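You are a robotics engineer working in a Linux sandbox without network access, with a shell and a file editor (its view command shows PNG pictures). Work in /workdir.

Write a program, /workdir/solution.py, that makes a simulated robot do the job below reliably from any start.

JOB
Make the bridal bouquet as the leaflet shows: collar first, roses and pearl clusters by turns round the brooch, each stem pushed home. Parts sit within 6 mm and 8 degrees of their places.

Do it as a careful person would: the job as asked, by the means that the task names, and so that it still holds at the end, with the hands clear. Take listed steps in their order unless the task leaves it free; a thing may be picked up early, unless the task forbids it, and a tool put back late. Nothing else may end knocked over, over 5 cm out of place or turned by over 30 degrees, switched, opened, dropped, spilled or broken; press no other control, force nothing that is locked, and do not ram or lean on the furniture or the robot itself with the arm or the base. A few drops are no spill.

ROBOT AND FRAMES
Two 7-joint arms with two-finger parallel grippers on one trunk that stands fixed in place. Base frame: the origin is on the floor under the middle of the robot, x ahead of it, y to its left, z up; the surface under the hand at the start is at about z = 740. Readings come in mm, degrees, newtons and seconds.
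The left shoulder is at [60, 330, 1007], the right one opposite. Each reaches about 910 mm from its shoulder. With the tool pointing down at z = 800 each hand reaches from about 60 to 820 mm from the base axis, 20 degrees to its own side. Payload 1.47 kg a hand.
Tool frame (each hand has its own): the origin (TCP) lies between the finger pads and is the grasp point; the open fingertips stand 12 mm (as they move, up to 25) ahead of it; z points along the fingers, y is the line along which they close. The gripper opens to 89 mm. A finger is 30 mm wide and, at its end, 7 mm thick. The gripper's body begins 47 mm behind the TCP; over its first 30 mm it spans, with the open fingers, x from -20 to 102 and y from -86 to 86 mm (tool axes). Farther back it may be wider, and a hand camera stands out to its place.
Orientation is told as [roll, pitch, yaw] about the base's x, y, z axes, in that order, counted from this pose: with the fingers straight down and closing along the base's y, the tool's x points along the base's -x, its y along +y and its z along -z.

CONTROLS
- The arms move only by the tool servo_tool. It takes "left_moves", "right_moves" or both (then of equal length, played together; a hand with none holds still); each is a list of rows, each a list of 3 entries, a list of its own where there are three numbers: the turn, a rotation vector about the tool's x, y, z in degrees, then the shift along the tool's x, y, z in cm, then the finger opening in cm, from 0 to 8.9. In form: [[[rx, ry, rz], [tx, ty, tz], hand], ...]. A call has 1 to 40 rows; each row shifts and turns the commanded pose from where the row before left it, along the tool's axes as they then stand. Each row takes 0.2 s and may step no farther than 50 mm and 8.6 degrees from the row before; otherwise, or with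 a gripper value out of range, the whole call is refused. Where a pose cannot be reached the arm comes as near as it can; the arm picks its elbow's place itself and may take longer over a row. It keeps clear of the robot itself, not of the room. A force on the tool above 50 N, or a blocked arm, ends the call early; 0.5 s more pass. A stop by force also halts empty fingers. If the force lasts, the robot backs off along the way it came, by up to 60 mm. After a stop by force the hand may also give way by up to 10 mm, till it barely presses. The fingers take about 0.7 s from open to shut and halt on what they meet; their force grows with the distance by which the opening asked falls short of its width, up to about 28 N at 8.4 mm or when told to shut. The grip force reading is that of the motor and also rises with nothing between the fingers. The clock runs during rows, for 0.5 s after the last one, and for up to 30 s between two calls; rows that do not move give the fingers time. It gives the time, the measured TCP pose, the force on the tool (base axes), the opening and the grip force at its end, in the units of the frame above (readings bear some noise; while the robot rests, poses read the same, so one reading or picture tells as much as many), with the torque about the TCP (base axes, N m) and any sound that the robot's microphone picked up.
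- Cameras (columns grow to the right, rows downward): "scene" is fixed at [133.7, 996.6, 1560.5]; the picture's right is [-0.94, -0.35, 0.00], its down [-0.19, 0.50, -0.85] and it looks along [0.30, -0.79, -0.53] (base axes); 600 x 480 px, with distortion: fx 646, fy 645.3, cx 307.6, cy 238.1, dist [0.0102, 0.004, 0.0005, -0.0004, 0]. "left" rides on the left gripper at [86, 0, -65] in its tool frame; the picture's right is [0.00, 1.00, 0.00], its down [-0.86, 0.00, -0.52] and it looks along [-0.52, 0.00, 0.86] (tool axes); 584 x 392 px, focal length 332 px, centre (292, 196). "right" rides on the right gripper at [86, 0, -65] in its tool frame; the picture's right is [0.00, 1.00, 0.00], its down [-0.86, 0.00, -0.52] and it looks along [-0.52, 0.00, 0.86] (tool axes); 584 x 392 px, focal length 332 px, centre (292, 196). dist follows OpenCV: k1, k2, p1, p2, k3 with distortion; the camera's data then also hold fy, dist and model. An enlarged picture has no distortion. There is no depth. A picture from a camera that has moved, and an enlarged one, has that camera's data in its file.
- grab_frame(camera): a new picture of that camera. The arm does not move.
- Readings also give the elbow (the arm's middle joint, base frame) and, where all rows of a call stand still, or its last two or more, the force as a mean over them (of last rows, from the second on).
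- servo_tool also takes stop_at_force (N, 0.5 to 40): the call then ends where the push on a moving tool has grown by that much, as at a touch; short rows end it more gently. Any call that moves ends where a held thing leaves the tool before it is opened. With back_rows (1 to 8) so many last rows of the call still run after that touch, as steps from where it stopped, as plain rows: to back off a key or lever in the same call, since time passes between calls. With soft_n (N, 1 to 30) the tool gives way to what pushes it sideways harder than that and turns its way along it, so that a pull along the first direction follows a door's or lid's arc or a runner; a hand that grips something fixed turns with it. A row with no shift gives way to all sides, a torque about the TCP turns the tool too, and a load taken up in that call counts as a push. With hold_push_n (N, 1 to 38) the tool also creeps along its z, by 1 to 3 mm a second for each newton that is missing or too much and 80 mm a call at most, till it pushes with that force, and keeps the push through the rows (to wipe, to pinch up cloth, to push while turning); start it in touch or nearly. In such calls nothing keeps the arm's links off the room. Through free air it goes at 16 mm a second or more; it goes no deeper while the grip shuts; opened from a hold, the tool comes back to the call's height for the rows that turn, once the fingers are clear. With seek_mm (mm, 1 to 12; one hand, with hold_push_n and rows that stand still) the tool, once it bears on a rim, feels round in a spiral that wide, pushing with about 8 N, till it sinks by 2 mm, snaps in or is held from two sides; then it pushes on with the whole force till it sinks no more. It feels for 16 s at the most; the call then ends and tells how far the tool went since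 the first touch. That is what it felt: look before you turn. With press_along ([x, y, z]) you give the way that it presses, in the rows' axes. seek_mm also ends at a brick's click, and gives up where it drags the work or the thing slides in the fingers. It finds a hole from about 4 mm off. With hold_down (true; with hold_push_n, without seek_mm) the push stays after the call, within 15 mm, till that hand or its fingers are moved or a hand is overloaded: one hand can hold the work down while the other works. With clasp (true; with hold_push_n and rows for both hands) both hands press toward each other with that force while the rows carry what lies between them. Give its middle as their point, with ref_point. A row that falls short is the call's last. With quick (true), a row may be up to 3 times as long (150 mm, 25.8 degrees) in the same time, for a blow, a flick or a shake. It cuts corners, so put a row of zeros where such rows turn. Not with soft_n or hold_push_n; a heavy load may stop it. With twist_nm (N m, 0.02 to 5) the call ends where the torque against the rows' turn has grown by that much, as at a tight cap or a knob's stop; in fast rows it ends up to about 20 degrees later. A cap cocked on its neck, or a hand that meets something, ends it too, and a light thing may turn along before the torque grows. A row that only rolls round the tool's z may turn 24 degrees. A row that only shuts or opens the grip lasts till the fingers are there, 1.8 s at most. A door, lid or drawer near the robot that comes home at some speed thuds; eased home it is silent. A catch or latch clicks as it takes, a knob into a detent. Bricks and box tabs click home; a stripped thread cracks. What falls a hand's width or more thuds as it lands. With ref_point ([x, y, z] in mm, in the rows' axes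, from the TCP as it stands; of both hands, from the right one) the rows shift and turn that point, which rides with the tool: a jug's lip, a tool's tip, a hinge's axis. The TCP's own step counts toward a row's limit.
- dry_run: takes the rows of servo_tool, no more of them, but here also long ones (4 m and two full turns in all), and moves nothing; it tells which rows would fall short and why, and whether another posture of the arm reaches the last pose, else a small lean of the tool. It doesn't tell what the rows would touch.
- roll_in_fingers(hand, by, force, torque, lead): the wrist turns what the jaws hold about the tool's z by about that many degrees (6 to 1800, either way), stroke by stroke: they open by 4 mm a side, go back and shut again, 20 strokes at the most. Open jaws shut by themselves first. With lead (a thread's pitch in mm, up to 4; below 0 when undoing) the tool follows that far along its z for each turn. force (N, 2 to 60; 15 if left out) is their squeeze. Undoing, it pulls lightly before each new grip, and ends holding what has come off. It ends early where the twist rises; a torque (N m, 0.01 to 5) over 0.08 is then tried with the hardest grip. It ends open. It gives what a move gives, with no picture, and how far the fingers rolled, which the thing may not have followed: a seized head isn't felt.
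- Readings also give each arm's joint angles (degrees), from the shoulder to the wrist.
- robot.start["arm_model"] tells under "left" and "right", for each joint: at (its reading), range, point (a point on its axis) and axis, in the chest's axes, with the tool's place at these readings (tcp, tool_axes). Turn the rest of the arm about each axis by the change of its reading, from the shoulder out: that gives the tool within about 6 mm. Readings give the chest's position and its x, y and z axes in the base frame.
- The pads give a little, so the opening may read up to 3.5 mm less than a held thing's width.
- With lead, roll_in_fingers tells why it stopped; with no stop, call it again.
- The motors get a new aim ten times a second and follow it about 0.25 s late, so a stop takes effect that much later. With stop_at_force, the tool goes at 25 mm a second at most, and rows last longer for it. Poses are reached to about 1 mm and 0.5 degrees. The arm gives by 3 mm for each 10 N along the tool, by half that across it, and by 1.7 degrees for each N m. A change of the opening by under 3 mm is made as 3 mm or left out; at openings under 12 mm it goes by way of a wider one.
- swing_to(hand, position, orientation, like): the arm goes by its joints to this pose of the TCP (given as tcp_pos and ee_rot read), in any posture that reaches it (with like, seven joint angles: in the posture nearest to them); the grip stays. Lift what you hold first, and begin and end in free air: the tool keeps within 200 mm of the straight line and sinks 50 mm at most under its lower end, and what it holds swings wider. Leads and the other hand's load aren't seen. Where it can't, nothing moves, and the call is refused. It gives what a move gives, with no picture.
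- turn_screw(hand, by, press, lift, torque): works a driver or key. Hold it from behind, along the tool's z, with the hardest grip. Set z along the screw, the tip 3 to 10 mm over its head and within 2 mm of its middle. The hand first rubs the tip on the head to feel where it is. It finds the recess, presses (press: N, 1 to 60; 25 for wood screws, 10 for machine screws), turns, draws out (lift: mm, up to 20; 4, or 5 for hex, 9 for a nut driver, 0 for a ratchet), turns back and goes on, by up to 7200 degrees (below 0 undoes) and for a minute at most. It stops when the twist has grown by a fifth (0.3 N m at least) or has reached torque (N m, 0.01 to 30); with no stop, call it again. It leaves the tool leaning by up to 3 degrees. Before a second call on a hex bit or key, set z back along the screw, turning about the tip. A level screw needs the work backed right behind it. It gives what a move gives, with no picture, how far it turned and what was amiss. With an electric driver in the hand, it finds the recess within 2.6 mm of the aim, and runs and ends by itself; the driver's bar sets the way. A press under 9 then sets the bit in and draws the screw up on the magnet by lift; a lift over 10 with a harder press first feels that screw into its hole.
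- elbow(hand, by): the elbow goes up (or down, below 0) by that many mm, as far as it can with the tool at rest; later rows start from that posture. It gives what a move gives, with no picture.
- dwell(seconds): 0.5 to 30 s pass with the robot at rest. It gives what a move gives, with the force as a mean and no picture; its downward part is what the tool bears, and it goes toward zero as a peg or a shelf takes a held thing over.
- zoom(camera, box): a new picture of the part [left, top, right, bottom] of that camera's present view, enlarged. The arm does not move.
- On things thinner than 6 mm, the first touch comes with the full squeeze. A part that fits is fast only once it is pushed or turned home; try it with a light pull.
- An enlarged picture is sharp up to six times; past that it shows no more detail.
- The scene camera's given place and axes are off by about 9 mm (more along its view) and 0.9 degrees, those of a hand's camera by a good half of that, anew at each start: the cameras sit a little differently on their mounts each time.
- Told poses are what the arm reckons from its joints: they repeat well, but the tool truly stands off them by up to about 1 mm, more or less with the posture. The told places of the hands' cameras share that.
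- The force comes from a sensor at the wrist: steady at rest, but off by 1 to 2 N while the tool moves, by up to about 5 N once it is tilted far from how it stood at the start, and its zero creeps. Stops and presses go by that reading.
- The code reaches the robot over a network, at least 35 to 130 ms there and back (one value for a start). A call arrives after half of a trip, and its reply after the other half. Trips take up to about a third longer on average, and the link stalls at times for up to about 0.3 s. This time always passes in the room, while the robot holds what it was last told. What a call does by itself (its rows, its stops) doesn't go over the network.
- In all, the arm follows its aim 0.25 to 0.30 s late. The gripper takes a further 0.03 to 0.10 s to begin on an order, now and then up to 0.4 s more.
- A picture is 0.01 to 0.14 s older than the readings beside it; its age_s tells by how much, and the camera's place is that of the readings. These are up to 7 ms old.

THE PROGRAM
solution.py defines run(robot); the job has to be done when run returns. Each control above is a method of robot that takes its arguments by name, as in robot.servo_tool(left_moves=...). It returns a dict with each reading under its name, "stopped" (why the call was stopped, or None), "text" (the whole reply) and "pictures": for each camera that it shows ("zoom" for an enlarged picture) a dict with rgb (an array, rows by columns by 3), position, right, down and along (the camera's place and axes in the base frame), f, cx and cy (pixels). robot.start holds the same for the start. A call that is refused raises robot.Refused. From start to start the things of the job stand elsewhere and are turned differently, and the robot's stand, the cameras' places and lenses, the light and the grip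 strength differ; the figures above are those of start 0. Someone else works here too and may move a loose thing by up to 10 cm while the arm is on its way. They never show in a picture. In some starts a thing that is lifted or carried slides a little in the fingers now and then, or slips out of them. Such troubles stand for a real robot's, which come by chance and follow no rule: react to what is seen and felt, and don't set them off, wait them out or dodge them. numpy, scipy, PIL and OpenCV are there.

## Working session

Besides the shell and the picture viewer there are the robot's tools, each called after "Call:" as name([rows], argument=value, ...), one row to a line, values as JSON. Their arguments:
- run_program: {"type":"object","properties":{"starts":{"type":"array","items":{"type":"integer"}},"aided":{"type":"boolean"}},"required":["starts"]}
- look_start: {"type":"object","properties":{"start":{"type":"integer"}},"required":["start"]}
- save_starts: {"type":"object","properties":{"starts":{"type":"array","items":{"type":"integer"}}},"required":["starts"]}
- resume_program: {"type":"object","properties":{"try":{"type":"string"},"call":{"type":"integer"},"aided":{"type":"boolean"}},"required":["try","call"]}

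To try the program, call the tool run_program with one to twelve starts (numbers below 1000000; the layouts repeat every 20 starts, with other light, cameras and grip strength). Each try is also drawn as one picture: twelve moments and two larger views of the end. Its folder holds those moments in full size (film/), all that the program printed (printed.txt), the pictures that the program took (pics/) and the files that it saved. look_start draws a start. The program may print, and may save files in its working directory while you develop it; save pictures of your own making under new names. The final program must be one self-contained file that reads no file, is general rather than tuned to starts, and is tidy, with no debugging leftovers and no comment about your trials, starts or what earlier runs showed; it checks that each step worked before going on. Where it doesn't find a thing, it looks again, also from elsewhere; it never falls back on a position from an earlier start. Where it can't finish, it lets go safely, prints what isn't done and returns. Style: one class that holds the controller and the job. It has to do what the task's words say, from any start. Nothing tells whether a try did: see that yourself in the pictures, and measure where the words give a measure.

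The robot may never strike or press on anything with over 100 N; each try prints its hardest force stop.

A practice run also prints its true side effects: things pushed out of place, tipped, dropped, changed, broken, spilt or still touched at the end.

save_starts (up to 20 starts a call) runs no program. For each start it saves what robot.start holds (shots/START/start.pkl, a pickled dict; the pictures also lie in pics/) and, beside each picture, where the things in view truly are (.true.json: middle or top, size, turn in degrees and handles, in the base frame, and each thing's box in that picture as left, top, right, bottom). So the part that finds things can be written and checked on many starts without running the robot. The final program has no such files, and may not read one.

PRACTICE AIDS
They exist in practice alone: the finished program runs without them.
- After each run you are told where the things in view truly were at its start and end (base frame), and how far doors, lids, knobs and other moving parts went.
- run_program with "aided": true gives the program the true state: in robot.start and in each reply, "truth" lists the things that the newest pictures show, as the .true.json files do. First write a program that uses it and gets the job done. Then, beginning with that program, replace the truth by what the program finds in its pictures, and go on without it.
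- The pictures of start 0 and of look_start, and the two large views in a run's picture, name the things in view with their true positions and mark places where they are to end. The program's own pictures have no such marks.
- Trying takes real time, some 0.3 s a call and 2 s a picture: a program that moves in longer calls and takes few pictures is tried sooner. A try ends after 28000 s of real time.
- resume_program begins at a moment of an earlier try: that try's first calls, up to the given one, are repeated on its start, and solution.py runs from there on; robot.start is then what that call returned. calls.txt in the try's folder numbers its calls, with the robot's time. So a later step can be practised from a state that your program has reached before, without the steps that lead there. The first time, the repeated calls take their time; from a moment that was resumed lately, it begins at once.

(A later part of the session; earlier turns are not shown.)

```bash
cd /workdir && cat src/h_job.py
```

```text
    def overviews(self, expected):
        """Pictures from afar, each with the place it is aimed at: first the expected place, then all round it."""
        spacing = 100 if self.held and self.held.kind == "collar" else 200
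        for forward_step, side_step in ((0, 0), (0, -1), (0, 1), (0.6, 0), (-0.6, 0), (0.6, -1), (0.6, 1), (-0.6, -1), (-0.6, 1)):
            place = expected + spacing * np.array([forward_step, side_step, 0])
            with suppress(NoWay):
                yield self.look_at(place, None, 15, 360), place

    # ------------------------------------------------------------ the holder

    def take_holder(self, view, near, reach):
        """Fits the holder in a close picture and keeps the result if it is good."""
        before = self.holder or Record(centre=near, yaw=0.0)
        holder = find_sockets(view, near, reach, before.yaw + np.arange(-30, 30, 3.0))
        self.log("holder", holder.centre, holder.yaw, holder.score, holder.centre - before.centre) #D
        if holder.score < LEAST_SOCKETS_SCORE:
            return False
        self.holder = holder
        if self.collar_on:
            self.collar = np.append(holder.centre + SEATED_COLLAR, np.zeros(3))
        self.placed = {socket: seated_stem(holder, socket, stem.kind, DROOP) for socket, stem in self.placed.items()}
        return True

    def search_holder(self):
        expected = self.holder.centre if self.holder else WORK_MIDDLE + HOLDER_HEIGHT * UP
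        for view, place in self.overviews(expected):
            if self.collar_on:
                guesses = [ring - SEATED_COLLAR for ring in cream_rings(view, place + SEATED_COLLAR, 200)]
            else:
                guesses = holder_bodies(view, place, 200)
            for guess in guesses:
                if self.take_holder(self.picture("right", guess + 30 * UP, 90), guess, 14):
                    return
        raise Setback("the holder is nowhere to be seen")

    def locate_holder(self):
        """Finds the holder to within a millimetre from close by."""
        for _ in range(2):
            if self.holder:
                tilt, distance = (28, 160) if self.held and not self.collar_on else (0, 220)
                if self.take_holder(self.look_at(self.holder.centre + 30 * UP, None, tilt, distance, 70), self.holder.centre, 10):
                    return
            self.search_holder()
        raise Setback("the holder could not be made out from close by")

    # ------------------------------------------------------------ gripping

    def close_on(self, position, held, width, deeper=0.0):
        """Goes in from where the open hand waits, and grips something of about that width."""
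        start, axes = self.pose()
        if self.move([(position + deeper * axes[:, 2], axes)], 4.0, stop_at_force=6.0) and not deeper:
            self.settle_at(position, axes, 1.0)
        self.log("went in", (self.pose()[0] - position) @ axes, self.reading["right_wrist_force"]) #D
        if (self.pose()[0] - position) @ axes[:, 2] > -3:
            opening = self.opening
            self.set_fingers(0.0)
            self.log("gripped", held.kind, self.width(), self.reading["right_wrist_force"]) #D
            if max(width - 7, 0.8) < self.width() < width + 7:
                self.held, self.picked_at = Record(**vars(held), width=self.width()), (position, axes)
                return
            self.set_fingers(opening)
        self.move([(start, axes)], 20.0)
        raise Setback(f"the {held.kind} was not where the fingers went for it")

    def let_go(self, spare):
        """Opens the fingers by so much and draws them back along their length."""
        self.held = None
        self.set_fingers(self.width() + spare)
        self.shift(-50 * self.pose()[1][:, 2], 15.0)

    def clear_spot(self):
        """A point just over bare table, to the right of the holder and no nearer to the edge than the stand."""
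        middle = np.array([self.stand.centre[0] + 90, self.holder.centre[1] - 260, TABLE_Z + 20])
        view = self.look_at(middle, None, 10, 400)
        light = tints(view, 2)[1]
        spots, around = grid(middle, 105, 15), grid(np.zeros(3), 100, 10)
        places = spots[:, None] + around
        taken = sample(light - np.median(light), project(view, places - 20 * UP), -1.0) < -0.55
        taken |= self.room_distance(places) < 19
        return spots[np.argmin(taken @ np.exp(-(norm(around) / 70) ** 2) + 0.02 * norm(spots - WORK_MIDDLE))]

    def set_down(self):
        """Sets the collar back where it was taken from, or lays a stem on a clear piece of the table."""
        if self.held.kind == "collar":
            positions, orientations = (part[None] for part in self.picked_at)
            cost = 0.0
        else:
            self.stray_near = self.clear_spot()
            self.log("spot", self.stray_near) #D
            axes = direction(np.arange(0, 360, 45), [[76], [62]]).reshape(-1, 3)
            tips = np.append(self.stray_near[:2], TABLE_Z + 3) - 36 * axes * [1, 1, 0]
            positions, orientations = poses_for([(self.held, make_stem(self.held.kind, *pair)) for pair in zip(tips, axes)])
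            sinking = np.maximum(-self.clearance(positions, orientations), 0)
            cost = 2 * orientations[:, 2, 2] + 3 * np.repeat(axes[:, 2], SPINS) + sinking / 10
        self.visit(positions + 45 * UP, orientations, cost, positions)
        self.shift(-55 * UP, 4.0, stop_at_force=2.5)
        self.log("set down", self.pose()[0], self.reading["right_ee_rot"], self.reading["right_wrist_force"]) #D
        self.let_go(14.0)
        self.loose = []

    # ------------------------------------------------------------ the collar

    def search_collar(self):
        expected = WORK_MIDDLE + [0, -250, 0] if self.collar is None else self.collar[:3]
        for view, place in self.overviews(np.append(expected[:2], TABLE_Z + BEAD_RISE + 8)):
            for guess in cream_rings(view, place, 240):
                found = find_collar(self.picture("right", guess, 170), guess, 30)
                if found:
                    self.collar = np.append(found.pose[:3], np.zeros(3))
                    return
        raise Setback("the collar is nowhere to be seen")

    def study_collar(self):
        """Looks at the collar from four sides, which gives both its pose and the error of the camera's mount."""
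        sightings = []
        for heading, tilt in ((-50, 35), (-130, -12), (150, 35), (90, -5)):
            view = self.look_at(self.collar[:3], heading, tilt, 225, 190)
            found = find_collar(view, self.collar[:3], 30)
            if not found:
                raise Setback("the collar is no longer where it was")
            sightings.append((view, found.pixels))
        fix, collar, misfit = calibrate(sightings, self.collar)
        self.log("calibration", fix, collar, misfit) #D
        if misfit > 0.6:
            raise Setback("the collar moved while it was being measured")
        self.cameras["right"].fix += fix
        self.collar = collar

    def pick_collar(self):
        """Grips the collar by its hub, along its own axis or, where the arm is cramped, leaning a little."""
        self.set_fingers(HUB_WIDTH + 22)
        axis = collar_axis(self.collar)
        orientations = np.vstack([orientations_aiming(-turn([0, lean, 0]) @ UP, axis) for lean in (0, 12, -12)])
        leaning = np.repeat([0, 1, 1], SPINS)
        grips = self.collar[:3] + np.outer(19 + 2 * leaning, axis)
        before = grips - 55 * orientations[:, :, 2]
        cost = posture_cost(*inverse(self.arms["right"], grips, orientations)) + 2 * np.abs(orientations[:, 2, 1]) + leaning
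        best = self.visit(before, orientations, cost, grips)
        grip, axes = grips[best], orientations[best]
        self.settle_at(before[best], axes)
        found = find_collar(self.picture(), self.collar[:3], 9, enough=9)
        if not found or norm(found.pose[:3] - self.collar[:3]) > 4:
            raise Setback("the collar is no longer where it was")
        self.log("collar before grip", found.pose - self.collar, len(found.pixels), leaning[best], self.reading["right_joint angles"]) #D
        self.close_on(grip, Record(kind="collar", centre=(self.collar[:3] - grip) @ axes, axis=axis @ axes), HUB_WIDTH)
        self.collar = None
        self.shift(50 * UP, 12.0)

    def measure_held_collar(self):
        """Finds how the collar sits in the hand, which has to hold it about level."""
        position, axes = self.pose()
        found = find_collar(self.picture(), position + axes @ self.held.centre, 12, enough=9)
        if not found:
            raise Setback("the held collar could not be made out")
        self.held.centre, self.held.axis = (found.pose[:3] - position) @ axes, collar_axis(found.pose) @ axes
        self.log("held collar", self.held.centre, self.held.axis, len(found.pixels)) #D

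    def seat_collar(self):
        """Lowers the held collar over the sockets onto the holder's ledge."""
        rise = 50.0
        seat = self.holder.centre + SEATED_COLLAR
        orientations = orientations_aiming(self.held.axis, UP)
        seats = seat - orientations @ self.held.centre
        self.visit(seats + rise * UP, orientations, onward=seats)
        self.measure_held_collar()
        axes = self.pose()[1]
        axes = turn(np.degrees(np.cross(axes @ self.held.axis, UP))) @ axes
        seated = seat - axes @ self.held.centre
        self.settle_at(seated + rise * UP, axes)
        start = self.pose()
        touched = not self.shift(-(rise + 7) * UP, 3.0, stop_at_force=6.0)
        self.log("collar touch", touched, self.pose()[0] - seated, self.reading["right_wrist_force"]) #D
        if touched and self.pose()[0][2] - seated[2] < 27:
            self.press(-UP, 10.0)
        self.log("collar pressed", self.pose()[0] - seated, self.reading["right_wrist_force"]) #D
        if not touched or abs(self.pose()[0][2] - seated[2]) > 4:
            self.move([start], 10.0)
            raise Setback("the collar did not come down on its ledge")
        self.let_go(16.0)

    def check_collar(self):
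        self.collar_on = True
        self.locate_holder()
        seat = self.holder.centre + SEATED_COLLAR
        found = find_collar(self.picture("right", seat, 170), seat, 9, tilt=4.0)
        self.log("collar check", found and found.pose - np.append(seat, [0, 0, 0])) #D
        if not found or norm(found.pose[:3] - seat) > 5 or angle_between(collar_axis(found.pose), UP) > 7:
            self.collar_on = False
            raise Setback("the collar does not sit on the holder")
        # The beads tell the holder's height, as the arm reckons it, better than the sockets do.
        self.holder.centre[2] += found.pose[2] - seat[2]

    def fit_collar(self):
        if not self.held:
            self.set_fingers(WIDE_OPEN)
            self.search_holder()
            self.search_collar()
            self.study_collar()
            self.pick_collar()
        self.maybe_drop(0) #D
        self.locate_holder()
        self.maybe_drop(1) #D
        self.seat_collar()
        self.check_collar()

    # ------------------------------------------------------------ the stems

    def stems_around(self, place, distance, field):
        """Looks at a place from three sides and adds the stems there to those that are known."""
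        views = [self.look_at(place, heading, 40, distance, field) for heading in (60, 15, -30)]
        stand = find_stand(views, np.append(self.stand.centre[:2], TABLE_Z + STAND_HEIGHT), 170)
        if stand and norm(stand.centre[:2] - place[:2]) < 60:
            self.stand = stand
        found = find_stems(views, place, self.stand, self.known_stems())
        for stem in found: self.log("  stem", stem.kind, stem.head, stem.axis, stem.score) #D
        self.loose += found

    def survey(self, kind):
        """Finds the stand and the loose stems anew, and searches on till all of that kind are accounted for."""
        def missing():
            return sum(stem.kind == kind for stem in self.known_stems()) < ORDER.count(kind)

        self.set_fingers(WIDE_OPEN)
        expected = self.stand.centre if self.stand else WORK_MIDDLE + [0, 230, 0]
        for view, place in self.overviews(np.append(expected[:2], TABLE_Z + STAND_HEIGHT)):
            self.stand = find_stand([view], place, 300)
            if self.stand:
                break
        else:
            raise Setback("the stand is nowhere to be seen")
        self.loose = []
        self.stems_around(self.stand.centre + 30 * UP, 370, 310)
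        if missing():
            tried = []
            for view, place in self.overviews(self.stray_near):
                for spot in stray_spots(view, place, self.known_stems()):
                    self.log("stray spot", spot) #D
                    if missing() and self.room_distance(spot + 30 * UP) > -25 and all(norm(spot - other) > 40 for other in tried):
                        tried.append(spot)
                        with suppress(NoWay):
                            self.stems_around(spot, 340, 260)
                if not missing():
                    break
        if not any(stem.kind == kind for stem in self.loose):
            raise Setback(f"no {kind} is to be seen")

    def free_sockets(self, kind):
        """The sockets that the next stem of this kind may go into: roses and pearl clusters take turns."""
        if kind == "brooch":
            return [MIDDLE_SOCKET]
        return [socket for socket in range(6) if socket not in self.placed
                and all((stem.kind == kind) == ((socket - other) % 2 == 0)
                        for other, stem in self.placed.items() if other != MIDDLE_SOCKET)]

    def seating_options(self, grips):
        """For each way to hold a stem, a row of: tool positions and orientations that seat it, costs, sockets."""
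        kind = grips[0].kind
        sockets = self.free_sockets(kind)
        positions, orientations = poses_for(product(grips, [seated_stem(self.holder, socket, kind) for socket in sockets]))
        sockets = np.tile(np.repeat(sockets, SPINS), len(grips))
        outward = socket_axes(self.holder.yaw)[sockets]
        cost = np.full(len(positions), np.inf)
        upright = orientations[:, 2, 2] < -0.35
        cost[upright] = self.working_cost(positions[upright], orientations[upright], (2 * KINDS[kind].radius + 9,), None,
                                          -50 * orientations[upright, :, 2], APPROACH * outward[upright])
        mouths = self.holder.centre + SOCKET_MOUTH * outward
        eyes = positions + APPROACH * outward + orientations @ self.cameras["right"].position
        cost += 0.3 * hidden(eyes, mouths, head_balls(self.placed.values(), 5))
        return [part.reshape(len(grips), -1, *part.shape[1:]) for part in (positions, orientations, cost, sockets)]

    def grip_stem(self, stem, grips):
        """Takes a stem with the best of the grips offered and lifts it. Returns False if there is room for none."""
        usable = np.nonzero(np.isfinite(grips.cost))[0]
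        if len(usable) == 0:
            return False
        positions, orientations = poses_for([(grips.stems[index], stem) for index in usable])
        upright = orientations[:, 2, 2] < -0.5
        positions, orientations, chosen = positions[upright], orientations[upright], np.repeat(usable, SPINS)[upright]
        back = -50 * orientations[:, :, 2]
        cost = grips.cost[chosen] + self.working_cost(positions, orientations, (grips.width, grips.width + 14), stem, back)
        others = [other for other in self.loose if other is not stem]
        eyes = positions + back + orientations @ self.cameras["right"].position
        cost += 2.0 * hidden(eyes, stem.tip + 35 * stem.axis, head_balls(others, 3))
        self.log("pick options", stem.kind, stem.head, grips.width, np.isfinite(cost).sum(), cost.min()) #D
        if not np.isfinite(cost).any():
            return False
        self.set_fingers(grips.width + 14)
        best = self.visit(positions + back, orientations, cost, positions)
        self.settle_at(positions[best] + back[best], orientations[best])
        self.log("grip", grips.stems[chosen[best]].head, -grips.stems[chosen[best]].axis, cost[best], self.reading["right_ee_rot"]) #D
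        view = with_signs(self.picture("right", stem.head - 20 * stem.axis, 130), stem.head)
        offsets = grid(np.zeros(3), 3, 0.5)
        scores = stem_scores([view], stem.kind, stem.tip + offsets, stem.axis[None], stem.sunk) - 0.02 * norm(offsets)
        self.log("before grip", scores.max(), offsets[scores.argmax()]) #D
        # Unless the grip succeeds, all the loose stems have to be looked for again.
        self.loose = []
        if scores.max() < LEAST_STEM_SCORE:
            raise Setback(f"the {stem.kind} is no longer where it was")
        self.close_on(positions[best] + offsets[scores.argmax()], grips.stems[chosen[best]], grips.width, grips.deeper)
        self.loose = others
        self.shift(40 * UP, 10.0)
        return True

    def pick_stem(self, kind):
        """Grips a stem by its head in a way that also lets the hand set it into a free socket.

        One that lies too cramped for that is first taken by its shaft and laid down in the open.
        """
        grips = head_grips(kind)
        grips.cost += self.seating_options(grips.stems)[2].min(1)
        for _ in range(2):
            if not any(stem.kind == kind for stem in self.loose):
                self.survey(kind)
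            for stem in sorted(self.loose, key=lambda stem: (stem.sunk, stem.head[1])):
                if stem.kind == kind and self.grip_stem(stem, grips):
                    return
                if stem.kind == kind and not stem.sunk and self.grip_stem(stem, shaft_grips(kind)):
                    self.set_down()
                    break
        self.loose = []
        raise Setback(f"no {kind} lies so that it can be gripped")

    def shaft_picture(self, hand):
        """An enlarged picture of the held stem, with the camera's place given in the right tool's frame."""
        position, axes = self.pose()
        return in_tool_frame(self.picture(hand, position + axes @ (self.held.tip + 20 * self.held.axis), 110), position, axes)

    def measure_held_stem(self):
        """Shows the held stem to the left camera from as many sides as it takes to know where its tip is."""
        held = self.held
        line = unit(self.pose("left")[0] + self.pose("left")[1] @ self.cameras["left"].position - INSPECTION_PLACE)
        side = unit(np.cross(np.cross(held.axis, [0, 1, 0]), held.axis))
        shift, shift_doubt = (np.zeros(3), 8.0) if self.left_shift is None else (self.left_shift, 0.3)
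        own, others = [], []
        for spin, lean in ((0, 0), (180, 0), (180, 35), (180, -35), (50, 0), (0, 35), (0, -35)):
            orientations = orientations_aiming(turn(spin * held.axis) @ side, line)
            orientations = orientations[orientations[:, 2, 2] < -0.45]
            try:
                self.visit(INSPECTION_PLACE - orientations @ (held.tip + 15 * held.axis), orientations,
                           5 * orientations[:, :, 2] @ direction(0, lean))
            except NoWay:
                continue
            first = self.shaft_picture("right")
            self.shift(25 * line, 13.0, rest=1)
            mine = sight_shaft([first, self.shaft_picture("right")], held, 40.0)
            other = sight_shaft([self.shaft_picture("left")], held, 40.0)
            own += [mine] if mine else []
            others += [(other, self.pose()[1])] if other else []
            fit = fit_held_stem(held, own, others, shift, shift_doubt)
            self.log("held stem", spin, len(own), len(others), fit.stem.tip, fit.stem.head, fit.shift, fit.misfit, fit.doubt) #D
            if fit.misfit > 2.5:
                self.left_shift = None
                raise Setback(f"the views of the held {held.kind} do not agree")
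            if fit.doubt < 0.7:
                self.held, self.left_shift = Record(**vars(fit.stem), width=held.width), fit.shift
                return
        raise Setback(f"the held {held.kind} could not be made out")

    def approach_socket(self):
        """Brings the held stem before a free socket. Returns the socket and the tool's pose with the stem at home."""
        positions, orientations, cost, sockets = (part[0] for part in self.seating_options([self.held]))
        if not np.isfinite(cost).any():
            self.set_down()
            raise Setback("it cannot be set in as it is held")
        before = positions + APPROACH * socket_axes(self.holder.yaw)[sockets]
        best = self.visit(before, orientations, cost, positions)
        self.log("socket", sockets[best], cost[best], self.reading["right_ee_rot"], self.reading["right_joint angles"]) #D
        position, axes = self.pose()
        balls = np.vstack([hand_balls(self.width()), part_balls(self.held)])
        balls = [np.append(position + axes @ ball[:3], ball[3]) for ball in balls if ball[2] > -30]
        balls = np.vstack(balls + [part_balls(stem) for stem in self.placed.values()])
        offset, score = mouths_offset(self.picture("right", self.holder.centre + 30 * UP, 70), self.holder, balls)
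        self.log("mouths", offset, score) #D
        self.log("beads", np.sum(np.abs(bead_misses(self.collar, (v := self.picture()), red_beads(v, self.collar[:3]))[:, 0]) < 2.5)) #D
        if score > LEAST_SOCKETS_SCORE:
            positions[best] += offset
        elif not collar_in_place(self.picture(), self.collar):
            self.log("collar not in place") #D
            known = self.holder
            self.locate_holder()
            if norm(self.holder.centre - known.centre) > 2.5 or abs(self.holder.yaw - known.yaw) > 2:
                raise Setback("the holder was moved")
            self.visit(before[[best]], orientations[[best]])
        return int(sockets[best]), positions[best], orientations[best]

    def tip_pictures(self):
        """A list with a picture of the held stem, or an empty one if the stems in the bouquet would mislead."""
        position, axes = self.pose()
        eye = position + axes @ self.cameras["right"].position
        ends = position + (self.held.tip + np.outer([-6, 0, 6], self.held.axis)) @ axes.T
        balls = [ball + [0, 0, 0, 4] for stem in self.placed.values() for ball in part_balls(stem)[2:]]
        return [] if hidden(eye, eye + 2 * (ends - eye), balls).any() else [self.shaft_picture("right")]

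    def seat_stem(self):
        """Sets the held stem into a free socket and pushes it home."""
        held, gap = self.held, 15.0
        socket, home, axes = self.approach_socket()
        outward = socket_axes(self.holder.yaw)[socket]
        self.maybe_drop(2) #D
        views = self.tip_pictures()
        self.settle_at(home + (SOCKET_DEPTH + gap) * outward, axes)
        views += self.tip_pictures()
        sighting = views and sight_shaft(views, held, 5.0)
        self.log("slide check", len(views), sighting and sighting_misses(sighting, held)) #D
        if sighting and abs(sighting_misses(sighting, held)[2]) > 2.0:
            raise Setback(f"the {held.kind} slid in the fingers")

        def short_by():
            return (self.pose()[0] - home) @ outward

        start = self.pose()
        touched = not self.shift(-(gap + SOCKET_DEPTH + 10) * outward, 2.5, stop_at_force=5.0)
        self.log("stem touch", touched, short_by(), self.reading["right_wrist_force"]) #D
        if touched and short_by() < SOCKET_DEPTH - 1:
            self.press(-outward, 12.0)
        self.log("stem pressed", short_by(), self.pose()[0] - home, self.reading["right_wrist_force"]) #D
        if not touched or not -9 < short_by() < 5:
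            self.left_shift = None
            self.move([start], 10.0)
            raise Setback(f"the {held.kind} did not go home in its socket")
        self.placed[socket] = seated_stem(self.holder, socket, held.kind, DROOP)
        self.let_go(9.0)

    def check_bouquet(self):
        """Looks which stems are in their sockets: from above, and from the sides too if that leaves a doubt."""
        def seen_in(socket, kind, views):
            stem = seated_stem(self.holder, socket, kind, DROOP)
            tips = stem.tip + np.outer(np.arange(-4.0, 5), stem.axis)
            return stem_scores(views, kind, tips, stem.axis[None], stem.sunk).max()

        self.set_fingers(WIDE_OPEN)
        if MIDDLE_SOCKET not in self.placed:
            self.locate_holder()
        middle = self.holder.centre + 60 * UP
        unseen = dict(self.placed)
        for heading, tilt in ((None, 0), (60, 35), (-60, 35), (0, 35)):
            if unseen and (tilt or MIDDLE_SOCKET not in self.placed):
                view = with_signs(self.look_at(middle, heading, tilt, 220 - 30, 190), middle)
                self.log("  check", tilt, {socket: round(float(seen_in(socket, stem.kind, [view])), 2) for socket, stem in self.placed.items()}) #D
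                unseen = {socket: stem for socket, stem in unseen.items() if seen_in(socket, stem.kind, [view]) < LEAST_STEM_SCORE}
        for socket in unseen:
            del self.placed[socket]
            self.loose = []
        if unseen:
            raise Setback("a stem is not in its socket")

    def set_stem(self, kind):
        if self.held and self.held.width < 2 * STEM_WIDTH:
            self.set_down()
        if not self.held:
            self.pick_stem(kind)
        self.maybe_drop(0) #D
        self.measure_held_stem()
        self.maybe_drop(1) #D
        self.seat_stem()
        self.check_bouquet()

    # ------------------------------------------------------------ the job

    def parts_left(self):
        parts = ([] if self.collar_on else ["collar"]) + ORDER
        for stem in self.placed.values():
            parts.remove(stem.kind)
        return parts

    def withdraw(self):
        """Sets down whatever is still in the hand and lifts the hand well clear of the work."""
        for _ in range(3):
            try:
                if self.held:
                    self.set_down()
                self.look_at(WORK_MIDDLE, None, 15, 420)
                return
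            except (Setback, self.robot.Refused) as setback:
                print(f"Setback while withdrawing: {setback}.")

    def make_bouquet(self):
        self.park_left_hand()
        while self.parts_left() and self.setbacks[len(self.parts_left())] < TRIES_PER_PART:
            part = self.held.kind if self.held else self.parts_left()[0]
            try:
                if part == "collar":
                    self.fit_collar()
                else:
                    self.set_stem(part)
            except (Setback, self.robot.Refused) as setback:
                self.setbacks[len(self.parts_left())] += 1
                print(f"Setback with the {part}: {setback}.")
                self.log("SETBACK", part, setback) #D
        self.withdraw()
        __import__("pickle").dump(self.dump, open("dump.pkl", "wb")) #D
        print("Not done: " + ", ".join(self.parts_left()) + "." if self.parts_left() else "The bouquet is made.")

    def maybe_drop(self, where): #D
        if not hasattr(self, "drops"): #D
            rng = np.random.default_rng(int(self.robot.start["pictures"]["scene"]["rgb"].sum())) #D
            self.drops = {(int(n), int(rng.integers(3 if n < 8 else 2))) for n in rng.choice(np.arange(1, 9), DROPS, replace=False)} #D
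        if (len(self.parts_left()), where) in self.drops: #D
            self.drops.remove((len(self.parts_left()), where)) #D
            print("TEST DROP", self.held.kind, where) #D
            self.log("TEST DROP", self.held.kind, where) #D
            self.robot.servo_tool(right_moves=[[[0, 0, 0], [0, 0, 0], min(8.9, self.width() / 10 + 1.2)]] * 3) #D
            self.set_fingers(0.0) #D
            self.set_fingers(0.0) #D

    def log(self, *things): #D
        print(f"{self.reading['time_s']:.0f}", *[np.round(thing, 2).tolist() if isinstance(thing, (np.ndarray, float)) else thing for thing in things], file=open("log.txt", "a")) #D


def run(robot):
    Florist(robot).make_bouquet()
```

```bash
cd /workdir && cat src/c_vision.py src/d_collar.py src/e_holder.py
```

```text
# ---------------------------------------------------------------- pictures

def read_view(shot):
    return Record(rgb=shot["rgb"], position=np.array(shot["position"], float), focal=shot["f"],
                  axes=np.column_stack([shot["right"], shot["down"], shot["along"]]),
                  centre=np.array([shot["cx"], shot["cy"]]) - 0.5)


def corrected(view, fix):
    """The view with its camera shifted and turned by fix, along the camera's own axes."""
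    return Record(**{**vars(view), "position": view.position + view.axes @ fix[:3], "axes": view.axes @ turn(fix[3:])})


def in_tool_frame(view, position, axes):
    return Record(**{**vars(view), "position": (view.position - position) @ axes, "axes": axes.T @ view.axes})


def project(view, points):
    local = (points - view.position) @ view.axes
    return view.centre + view.focal * local[..., :2] / np.maximum(local[..., 2:], 1.0)


def rays(view, pixels):
    flat = (np.asarray(pixels, float) - view.centre) / view.focal
    return unit(np.concatenate([flat, np.ones_like(flat[..., :1])], -1) @ view.axes.T)


def on_plane(view, pixels, point, normal=UP):
    ray = rays(view, pixels)
    return view.position + ray * ((point - view.position) @ normal / (ray @ normal))[..., None]


def pixels_per_mm(view, point):
    return view.focal / max((point - view.position) @ view.axes[:, 2], 30.0)


def sample(image, pixels, outside=0.0):
    return map_coordinates(image, [pixels[..., 1], pixels[..., 0]], order=1, cval=outside)


def blur(image, sigma):
    return cv2.GaussianBlur(image, (0, 0), max(sigma, 0.5))


def disc(diameter):
    size = 2 * int(diameter / 2) + 1
    return cv2.getStructuringElement(cv2.MORPH_ELLIPSE, (size, size))


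def colour_gains(rgb):
    """The gains that take a camera's colour cast away, from a picture that shows much of the grey table."""
    colours = np.log(blur(rgb.astype(np.float32), 3)[::4, ::4].reshape(-1, 3) + 1)
    colours = colours[(colours[:, 1] > np.log(60)) & (colours.max(1) < np.log(240))]
    casts = colours[:, 1:2] - colours
    for _ in range(3):
        casts = casts[np.argsort(norm(casts - np.median(casts, 0)))[:len(casts) * 2 // 3]]
    return np.exp(np.median(casts, 0))


def tints(view, sigma=0.8):
    """Red, green and blue on a log scale: their differences do not depend on the light's strength."""
    return np.log(blur(view.rgb.astype(np.float32), sigma) * view.gains.astype(np.float32) + 16).transpose(2, 0, 1)


def peaks(places, scores, apart, count):
    """The best few places that lie apart from each other."""
    found = []
    for _ in range(count):
        found.append(places[scores.argmax()])
        scores = np.where(norm(places - found[-1]) < apart, -np.inf, scores)
    return found


# ---------------------------------------------------------------- the collar
# Its pose is a row: x, y, z, tilt about x, tilt about y, and the bearing of a bead.

def collar_axis(collar):
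    return turn([collar[3], collar[4], 0.0])[:, 2]


def red_beads(view, near):
    """The pixels of the small red spots in a picture; near tells how far away they are."""
    size = BEAD_SIZE * pixels_per_mm(view, near)
    red, green, _ = tints(view, 0.18 * size)
    spots = cv2.morphologyEx(red - green, cv2.MORPH_TOPHAT, disc(2 * size + 2))
    _, labels, stats, _ = cv2.connectedComponentsWithStats((spots > 0.09).astype(np.uint8))
    rows, columns = np.nonzero(labels)
    spot, strength = labels[rows, columns], np.minimum(spots[rows, columns], 0.25) - 0.085
    total, across, down = (np.bincount(spot, strength * factor, len(stats)) for factor in (1, columns, rows))
    extent, area = stats[:, 2:4].max(1), stats[:, 4]
    good = (total > 0.02 * size ** 2) & (extent < 2 * size + 2) & (area > 0.45 * extent ** 2)
    return np.column_stack([across[good], down[good]]) / total[good, None]


def bead_bearings(collar, view, pixels):
    """Each spot's distance from the collar's axis and its bearing, in the plane of the beads."""
    axes = turn([collar[3], collar[4], 0.0])
    x, y, _ = ((on_plane(view, pixels, collar[:3], axes[:, 2]) - collar[:3]) @ axes).T
    return np.hypot(x, y), np.degrees(np.arctan2(y, x))


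def bead_misses(collar, view, pixels):
    """How far each spot lies from the nearest bead: outwards, and along the ring."""
    radius, bearing = bead_bearings(collar, view, pixels)
    pitch = 360 / BEAD_COUNT
    return np.column_stack([radius - BEAD_RING,
                            BEAD_RING * np.radians((bearing - collar[5] + pitch / 2) % pitch - pitch / 2)])


def with_bead_bearing(collar, sightings):
    bearings = np.concatenate([bead_bearings(collar, view, pixels)[1] for view, pixels in sightings])
    return np.append(collar[:5], np.angle(np.exp(1j * BEAD_COUNT * np.radians(bearings)).sum(), deg=True) / BEAD_COUNT)


def cream_rings(view, near, reach):
    """The likeliest places of the collar in a picture taken from afar."""
    red, green, blue = tints(view, 3 * pixels_per_mm(view, near))
    cream = np.minimum(red - blue, 0.25) + 0.1 * red
    centres = grid(near, reach, 6.0)
    hole, frill, outside = (sample(cream, project(view, centres[:, None] + circle(0, UP, radius, 20)), np.nan)
                            for radius in (8, 48, 88))
    frill, hole, outside = np.sort(frill)[:, 7], hole.mean(1), np.sort(outside)[:, 11]
    return peaks(centres, np.nan_to_num(frill - np.maximum(hole, outside)), 60, 3)


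def find_collar(view, near, reach, tilt=10.0, enough=14):
    """The collar within reach of a place and the pixels of its beads, or None. It may lean by about tilt."""
    pixels = red_beads(view, near)
    spots = on_plane(view, pixels, near)
    centres = grid(near, reach, 3.0)
    votes = sum((np.exp(-0.5 * ((norm(centres - spot) - BEAD_RING) / 3) ** 2) for spot in spots), np.zeros(len(centres)))
    best = None
    for centre in peaks(centres, votes, 25, 2):
        ring = pixels[np.abs(norm(spots - centre) - BEAD_RING) < 11]
        if len(ring) < enough:
            continue
        expected = np.array([*centre, 0, 0, 0])
        doubt = np.array([50, 50, 2 * tilt, 2 * tilt, 2 * tilt, 1e3])
        for lean in ((0, 0), (1, 1), (1, -1), (-1, 1), (-1, -1)):
            collar = expected + tilt * np.array([0, 0, 0, *lean, 0])
            for parts in (1, 2):
                collar = least_squares(
                    lambda c: np.append(bead_misses(c, view, ring)[:, :parts], 0.5 * (c - expected) / doubt),
                    with_bead_bearing(collar, [(view, ring)]), loss="cauchy", f_scale=2.0 / parts ** 2, max_nfev=25).x
            misses = norm(bead_misses(collar, view, ring))
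            score = np.sum(np.exp(-misses ** 2))
            if np.sum(misses < 1.2) >= enough and (best is None or score > best.score):
                best = Record(pose=collar, pixels=ring[misses < 1.2], score=score)
    return best


def collar_in_place(view, collar):
    """Whether a close picture shows a good part of the ring of beads where it is expected."""
    return np.sum(np.abs(bead_misses(collar, view, red_beads(view, collar[:3]))[:, 0]) < 2.5) >= 7


def calibrate(sightings, collar):
    """From views of the collar from all sides: the error of the camera's mount, the collar, the misfit."""
    doubt = np.array([6, 6, 8, 0.6, 0.6, 0.6])

    def misses(unknown, parts):
        seen = [bead_misses(unknown[6:], corrected(view, unknown[:6]), pixels)[:, :parts] for view, pixels in sightings]
        return np.append(np.vstack(seen), 1.5 * unknown[:6] / doubt)

    unknown = least_squares(misses, np.append(np.zeros(6), collar), args=(1,)).x
    unknown[6:] = with_bead_bearing(unknown[6:], [(corrected(view, unknown[:6]), pixels) for view, pixels in sightings])
    fit = least_squares(misses, unknown, args=(2,), loss="soft_l1")
    return fit.x[:6], fit.x[6:], np.std(fit.fun)


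# ---------------------------------------------------------------- the holder
# Sockets 0 to 5 go round it; socket 6 is the one in the middle.

def socket_axes(yaw, tilt=SOCKET_TILT):
    return np.vstack([direction(yaw + 60 * np.arange(6), tilt), UP])


def outline(circles, count):
    """Points on circles that are given as (centre, axis, radius), and the way along each circle there."""
    points = np.array([circle(centre, axis, radius, count) for centre, axis, radius in circles])
    return points.reshape(-1, 3), unit(np.roll(points, 1, 1) - np.roll(points, -1, 1)).reshape(-1, 3)


def body_outline():
    return outline([((3 - HOLDER_HEIGHT) * UP, UP, HOLDER_FOOT_RADIUS)] * 2 + [(LEDGE_RISE * UP, UP, LEDGE_RADIUS)], 36)


def mouths_outline(yaw):
    return outline([(SOCKET_MOUTH * axis, axis, radius) for axis in socket_axes(yaw) for radius in MOUTH_RADII], 18)


def edge_meter(view, near, width):
    """A function that tells how well an outline, set at each of some centres, lies on edges of the picture."""
    sigma = max(width * pixels_per_mm(view, near), 0.8)
    light = blur(np.log(view.rgb.mean(2).astype(np.float32) + 20), sigma)
    slopes = [cv2.Sobel(light, -1, *order) * sigma / 2 for order in ((1, 0), (0, 1))]

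    def meter(shape, centres):
        points = centres[..., None, :] + shape[0]
        pixels = project(view, points)
        along = unit(project(view, points + 0.1 * shape[1]) - pixels + 1e-9)
        right, down = (sample(slope, pixels) for slope in slopes)
        across = np.abs(right * along[..., 1] - down * along[..., 0])
        beside = np.abs(right * along[..., 0] + down * along[..., 1])
        return np.mean((across - beside) / np.sqrt(across + beside + 0.05), -1)
    return meter


def holder_bodies(view, near, reach):
    """The likeliest places of the bare holder in a picture taken from afar."""
    centres, meter, shape = grid(near, reach, 3.0), edge_meter(view, near, 1.5), body_outline()
    return peaks(centres, np.concatenate([meter(shape, part) for part in np.array_split(centres, 20)]), 40, 3)


def find_sockets(view, near, reach, yaws):
    """The holder within reach of a place, fitted to the mouths of its sockets, with the score of the fit."""
    centres, meter = grid(near, reach, 1.0), edge_meter(view, near, 0.5)
    scores = np.array([meter(mouths_outline(yaw), centres) for yaw in yaws])
    meter = edge_meter(view, near, 0.25)
    line = unit(near + 30 * UP - view.position)

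    def misfit(guess):
        x, y, yaw, farther = guess
        return 1e-4 * farther ** 2 - meter(mouths_outline(yaw), np.array([x, y, near[2]]) + farther * line)

    fits = []
    for yaw, in peaks(yaws[:, None], scores.max(1), 10, 4):
        start = np.array([*centres[scores[yaws == yaw].argmax()][:2], yaw, 0.0])
        fits.append(minimize(misfit, start, method="Nelder-Mead",
                             options={"initial_simplex": start + np.eye(5, 4, -1) * [0.5, 0.5, 1.5, 3], "xatol": 0.05}))
    fit = min(fits, key=lambda fit: fit.fun)
    return Record(centre=np.append(fit.x[:2], near[2]), yaw=fit.x[2], score=-fit.fun)


def mouths_offset(view, holder, balls):
    """How far the sockets stand off their known place, across the line of sight, and the score of that fit.

    Only those parts of the mouths count that face the camera and that none of the balls hides.
    """
    points, ways = mouths_outline(holder.yaw)
    sights = unit(view.position - holder.centre - points)
    facing = np.sum(sights * np.repeat(socket_axes(holder.yaw), len(points) // 7, 0), 1) > 0.45
    pixels = project(view, holder.centre + points)
    inside = np.all((pixels > 15) & (pixels < np.array(view.rgb.shape[1::-1]) - 15), 1)
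    seen = facing & inside & ~hidden(view.position, holder.centre + points, balls)
    if seen.sum() < 36:
        return np.zeros(3), 0.0
    offsets = grid(np.zeros(3), 3, 0.2) @ frame_along(sights[-1]).T
    scores = edge_meter(view, holder.centre, 0.25)((points[seen], ways[seen]), holder.centre + offsets)
    return offsets[scores.argmax()], scores.max()


def seated_stem(holder, socket, kind, droop=0.0):
    """A stem that is home in a socket. Once let go, it droops outwards a little."""
    axis = socket_axes(holder.yaw)[socket]
    return make_stem(kind, holder.centre + (SOCKET_MOUTH - SOCKET_DEPTH) * axis,
                     socket_axes(holder.yaw, SOCKET_TILT + droop)[socket], SOCKET_DEPTH)
```

```bash
cd /workdir && cat src/f_stems.py
```

```text
# ---------------------------------------------------------------- the stems and their stand

def find_stand(views, near, reach):
    """The wooden stand as a box, or None; near is level with its top."""
    places = grid(near, reach, 2.0)
    wooden, possible = 0, 0
    for view in views:
        red, green, blue = tints(view, 1.5)
        wood = (red - blue > 0.22) & (green - blue > 0.6 * (red - green)) & (red > np.median(red) - 0.1)
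        glare = view.rgb[..., 0] > 240
        wooden = wooden + sample(wood.astype(np.float32), project(view, places))
        possible = possible + sample((wood | glare).astype(np.float32), project(view, places))
    mask = ((wooden > 0.5) & (possible > len(views) / 2)).astype(np.uint8).reshape(int(np.sqrt(len(places))), -1)
    mask = cv2.morphologyEx(mask, cv2.MORPH_OPEN, disc(3))
    labels = (cv2.connectedComponents(cv2.dilate(mask, disc(7)))[1] * mask).ravel()
    areas = np.bincount(labels, mask.ravel()) * 2.0 ** 2
    if areas.max() < 110 ** 2:
        return None
    middle, size, angle = cv2.minAreaRect(places[labels == areas.argmax(), :2].astype(np.float32))
    return Record(centre=np.array([*middle, TABLE_Z + STAND_HEIGHT / 2]), axes=turn(angle * UP),
                  half_size=np.array([size[0] + 2, size[1] + 2, STAND_HEIGHT]) / 2)


def with_signs(view, near):
    """The view with maps, from 0 to 1, of where it shows a green shaft and where each kind of head."""
    scale = pixels_per_mm(view, near)
    red, green, blue = tints(view, 0.6 * scale)
    thin = disc(2.5 * STEM_WIDTH * scale)
    darker = cv2.morphologyEx(red, cv2.MORPH_BLACKHAT, thin)
    greener = cv2.morphologyEx(green - red, cv2.MORPH_TOPHAT, thin)
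    greenness = np.minimum(green - red, green - blue)
    line = np.maximum(ramp(darker, 0.3, 0.9), ramp(greener, 0.04, 0.16) * ramp(darker, 0.0, 0.2))
    shaft = np.maximum(line * ramp(greenness, -0.15, -0.04), ramp(greenness, 0.06, 0.2))
    rosy = ramp(np.minimum(red - green - np.maximum(green - blue, 0), 2 * (red - blue)), 0.04, 0.16)
    relief = np.abs(blur(green, 0.6 * scale) - blur(green, 2 * scale))
    pale = ramp(blue - red, -0.42, -0.27) * (1 - rosy) * ramp(green - np.median(green), -0.9, -0.5)
    gem = np.maximum(ramp(blue - green, 0.05, 0.12), view.rgb[..., 2] > 235)
    heads = {"rose": rosy, "pearl cluster": ramp(relief, 0.01, 0.05) * pale * (1 - ramp(blue - green, 0.05, 0.12)),
             "brooch": np.maximum(ramp(relief, 0.005, 0.02), gem) * (1 - rosy)}
    patch = disc(30 * scale).astype(np.float32)
    return Record(**vars(view), scale=scale, greenness=greenness, shaft=blur(shaft, 0.7 * scale),
                  heads={kind: cv2.filter2D(sign.astype(np.float32), -1, patch / patch.sum()) for kind, sign in heads.items()})


def blank_out(view, stem, with_head):
    """Wipes a stem that is accounted for from the maps of a view."""
    foot, head = map(tuple, project(view, np.array([stem.tip + stem.sunk * stem.axis, stem.head])).round().astype(int).tolist())
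    scale = pixels_per_mm(view, stem.head)
    for signs in (view.shaft, view.greenness):
        cv2.line(signs, foot, head, 0.0, int(2 * STEM_WIDTH * scale) + 1)
    if with_head:
        for signs in view.heads.values():
            cv2.circle(signs, head, int((KINDS[stem.kind].radius + 6) * scale), 0.0, -1)


def stem_scores(views, kind, tips, axes, sunk=0.0):
    """How well rows of stems, each sunk in a hole by so much, fit the pictures: from 0 to 1."""
    size = KINDS[kind]
    along = np.append(np.arange(sunk + 3, size.length - size.radius, 3.0), [sunk - 5, sunk - 8])
    points, middles = tips[:, None] + along[:, None] * axes[:, None], tips + size.length * axes
    shaft, seen, beyond, head = 0.3, 0.5, 0.0, 0.0
    for view in views:
        pixels, middle = project(view, points), project(view, middles)
        visible = ramp(norm(pixels[:, :-2] - middle[:, None]) / view.scale - size.radius, 0, 5)
        values = sample(view.shaft, pixels)
        shaft, seen = shaft + (values[:, :-2] * visible).sum(1), seen + visible.sum(1)
        beyond = beyond + values[:, -2:].mean(1) / len(views)
        head = head + sample(view.heads[kind], middle) / len(views)
    return head * (0.1 + 0.9 * shaft / seen) * (1 - 0.5 * beyond)


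def stem_score(views, stem):
    return stem_scores(views, stem.kind, stem.tip[None], stem.axis[None], stem.sunk)[0]


def standing_guesses(views, kinds, stand):
    tips = grid(stand.centre + (STAND_HEIGHT / 2 - STAND_HOLE_DEPTH) * UP, norm(stand.half_size), 1.5)
    tips = tips[box_distance(tips, stand.centre, stand.axes, stand.half_size - [8, 8, 0]) < 0]
    return [make_stem(kind, tip, UP, STAND_HOLE_DEPTH) for kind in kinds
            for tip in peaks(tips, stem_scores(views, kind, tips, UP[None], STAND_HOLE_DEPTH), 25, 6)]


def green_lines(view):
    """The two end pixels of each long, plainly green patch."""
    _, labels, stats, _ = cv2.connectedComponentsWithStats((view.greenness > 0.12).astype(np.uint8))
    for label in np.nonzero(stats[:, 4] > 40 * view.scale ** 2)[0][1:]:
        pixels = np.argwhere(labels == label)[:, ::-1]
        middle = pixels.mean(0)
        way = np.linalg.svd(pixels - middle, full_matrices=False)[2][0]
        along = (pixels - middle) @ way
        if 20 * view.scale < np.ptp(along) < 130 * view.scale:
            yield middle + np.outer([along.min(), along.max()], way)


def lying_guesses(views, kinds):
    """For each green line and each kind of stem: the best way for it to lie, at whatever height."""
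    heights, rises = (values.ravel() for values in np.meshgrid(TABLE_Z + np.arange(1.0, 150, 3), np.arange(-78.0, 45, 3)))
    for view in views:
        for ends in green_lines(view):
            for first, second in (rays(view, ends), rays(view, ends[::-1])):
                tips = view.position + np.outer((heights - view.position[2]) / first[2], first)
                axes = unit(view.position + np.outer((heights + rises - view.position[2]) / second[2], second) - tips)
                for kind in kinds:
                    above = tips[:, 2] + KINDS[kind].length * axes[:, 2] > TABLE_Z + 5
                    best = np.argmax(stem_scores(views, kind, tips, axes) * above)
                    yield make_stem(kind, tips[best], axes[best])


def refined(views, stem):
    """The stem, moved a little so that it fits the pictures best."""
    side = frame_along(stem.axis)[:, :2]

    def moved(change):
        return make_stem(stem.kind, stem.tip + change[:3], unit(stem.axis + side @ change[3:] / 50))

    return moved(minimize(lambda change: -stem_score(views, moved(change)), np.zeros(5), method="Nelder-Mead",
                          options={"initial_simplex": 1.5 * np.eye(6, 5, -1), "xatol": 0.2}).x)


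def find_stems(views, near, stand, known):
    """The stems that some pictures of one place show, besides those that are known to be there."""
    views = [with_signs(view, near) for view in views]
    for view, stem in product(views, known):
        blank_out(view, stem, True)
    wanted = Counter(ORDER) - Counter(stem.kind for stem in known)
    guesses = list(lying_guesses(views, wanted)) + standing_guesses(views, wanted, stand)
    found = []
    while True:
        guesses = [guess for guess in guesses
                   if wanted[guess.kind] and all(norm(guess.head - stem.head) > 26 for stem in known + found)]
        scores = [stem_score(views, guess) for guess in guesses]
        if max(scores, default=0) < LEAST_STEM_SCORE:
            return found
        best = guesses[np.argmax(scores)]
        found.append(best if best.sunk else refined(views, best))
        found[-1].score = max(scores) #D
        wanted[best.kind] -= 1
        for view in views:
            blank_out(view, found[-1], False)


def stray_spots(view, near, known):
    """The places, level with near, where a picture shows something green that is none of the known stems."""
    view = with_signs(view, near)
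    for stem in known:
        blank_out(view, stem, False)
    return sorted((on_plane(view, ends.mean(0), near) for ends in green_lines(view)), key=lambda spot: norm(spot - near))


def sight_shaft(views, stem, doubt):
    """Where close pictures show the shaft expected within about doubt of stem: rays to its tip and to a higher point.

    The pictures are from one place relative to the stem. Green that is not in all of them lies behind it.
    """
    size, eye = KINDS[stem.kind], views[0].position
    side = unit(np.cross(stem.axis, eye - stem.tip))
    along, across = np.arange(-25, size.length - size.radius, 0.5), np.arange(-30, 30.1, 0.25)
    strip = 1.0
    for view in views:
        red, green, blue = tints(view, 0.25 * pixels_per_mm(view, stem.tip))
        greenness = ramp(np.minimum(green - 0.7 * red - 0.3 * blue, green - blue), 0.06, 0.16)
        strip = np.minimum(strip, sample(greenness, project(view, stem.tip + along[:, None, None] * stem.axis + across[:, None] * side)))
    ridge = 2 * cv2.blur(strip, (17, 1)) - 2 * cv2.blur(strip, (35, 1))
    ends = grid(np.zeros(3), 25, 1.0)[:, :2]
    lines = np.linspace(ends[:, 0], ends[:, 1], len(along), axis=1)
    columns = np.round((lines - across[0]) / 0.25).astype(int)
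    strengths = np.maximum(ridge[np.arange(len(along)), columns], 0).sum(1)
    line = lines[np.argmax(strengths / (1 + (norm(ends) / doubt) ** 2))]
    for _ in range(3):
        weights = strip * (np.abs(across - line[:, None]) < 3.8)
        widths, middles = weights.sum(1) * 0.25, weights @ across / np.maximum(weights.sum(1), 1e-6)
        full = np.abs(widths - np.median(np.append(widths[widths > 3], STEM_WIDTH))) < 0.6
        if full.sum() < 24:
            return None
        line = np.polyval(np.polyfit(along[full], middles[full], 1), along)
    middle = int(np.median(np.nonzero(full)[0]))
    gaps = np.nonzero(widths[:middle] < 1.0)[0]
    if len(gaps) == 0:
        return None
    rows = [gaps[-1], np.nonzero(full)[0][-1]]
    points = stem.tip + along[rows, None] * stem.axis + line[rows, None] * side
    # Seen from behind, the edge of the shaft's end stands out beyond its middle.
    slant = np.radians(angle_between(stem.axis, eye - stem.tip))
    points[0] += unit(points[1] - points[0]) * 1.7 * np.cos(slant) ** 2 / max(np.sin(slant), 0.25)
    return Record(position=eye, rays=unit(points - eye))


def sighting_misses(sighting, stem, shift=0.0):
    """By how much a stem misses a sighting: sideways at the tip, sideways higher up, and lengthways."""
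    normal = unit(np.cross(*sighting.rays))
    tip = stem.tip - sighting.position - shift
    return np.array([tip @ normal, (tip + 50 * stem.axis) @ normal, tip @ np.cross(normal, sighting.rays[0])])


def fit_held_stem(expected, own, others, shift, shift_doubt):
    """The held stem from sightings in the tool frame, by the hand's own camera and by the other one.

    The other camera may stand off its told place by a shift, which is fitted too. Each of its
    sightings comes with the tool's axes at that time.
    """
    side = frame_along(expected.axis)[:, :2]

    def moved(change):
        return make_stem(expected.kind, expected.tip + change[:3], unit(expected.axis + side @ change[3:5] / 50))

    def misses(change):
        stem = moved(change)
        parts = [sighting_misses(sighting, stem) / [0.35, 0.35, 0.5] for sighting in own]
        parts += [sighting_misses(sighting, stem, change[5:] @ axes) / [0.4, 0.4, 0.7] for sighting, axes in others]
        return np.concatenate(parts + [(stem.head - expected.head) / 6, change[3:5] / 20, (change[5:] - shift) / shift_doubt])

    fit = least_squares(misses, np.append(np.zeros(5), shift))
    spread = np.linalg.inv(fit.jac.T @ fit.jac)
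    return Record(stem=moved(fit.x), shift=fit.x[5:], misfit=np.abs(fit.fun).max(),
                  doubt=np.sqrt(np.trace(side.T @ spread[:3, :3] @ side)))
```

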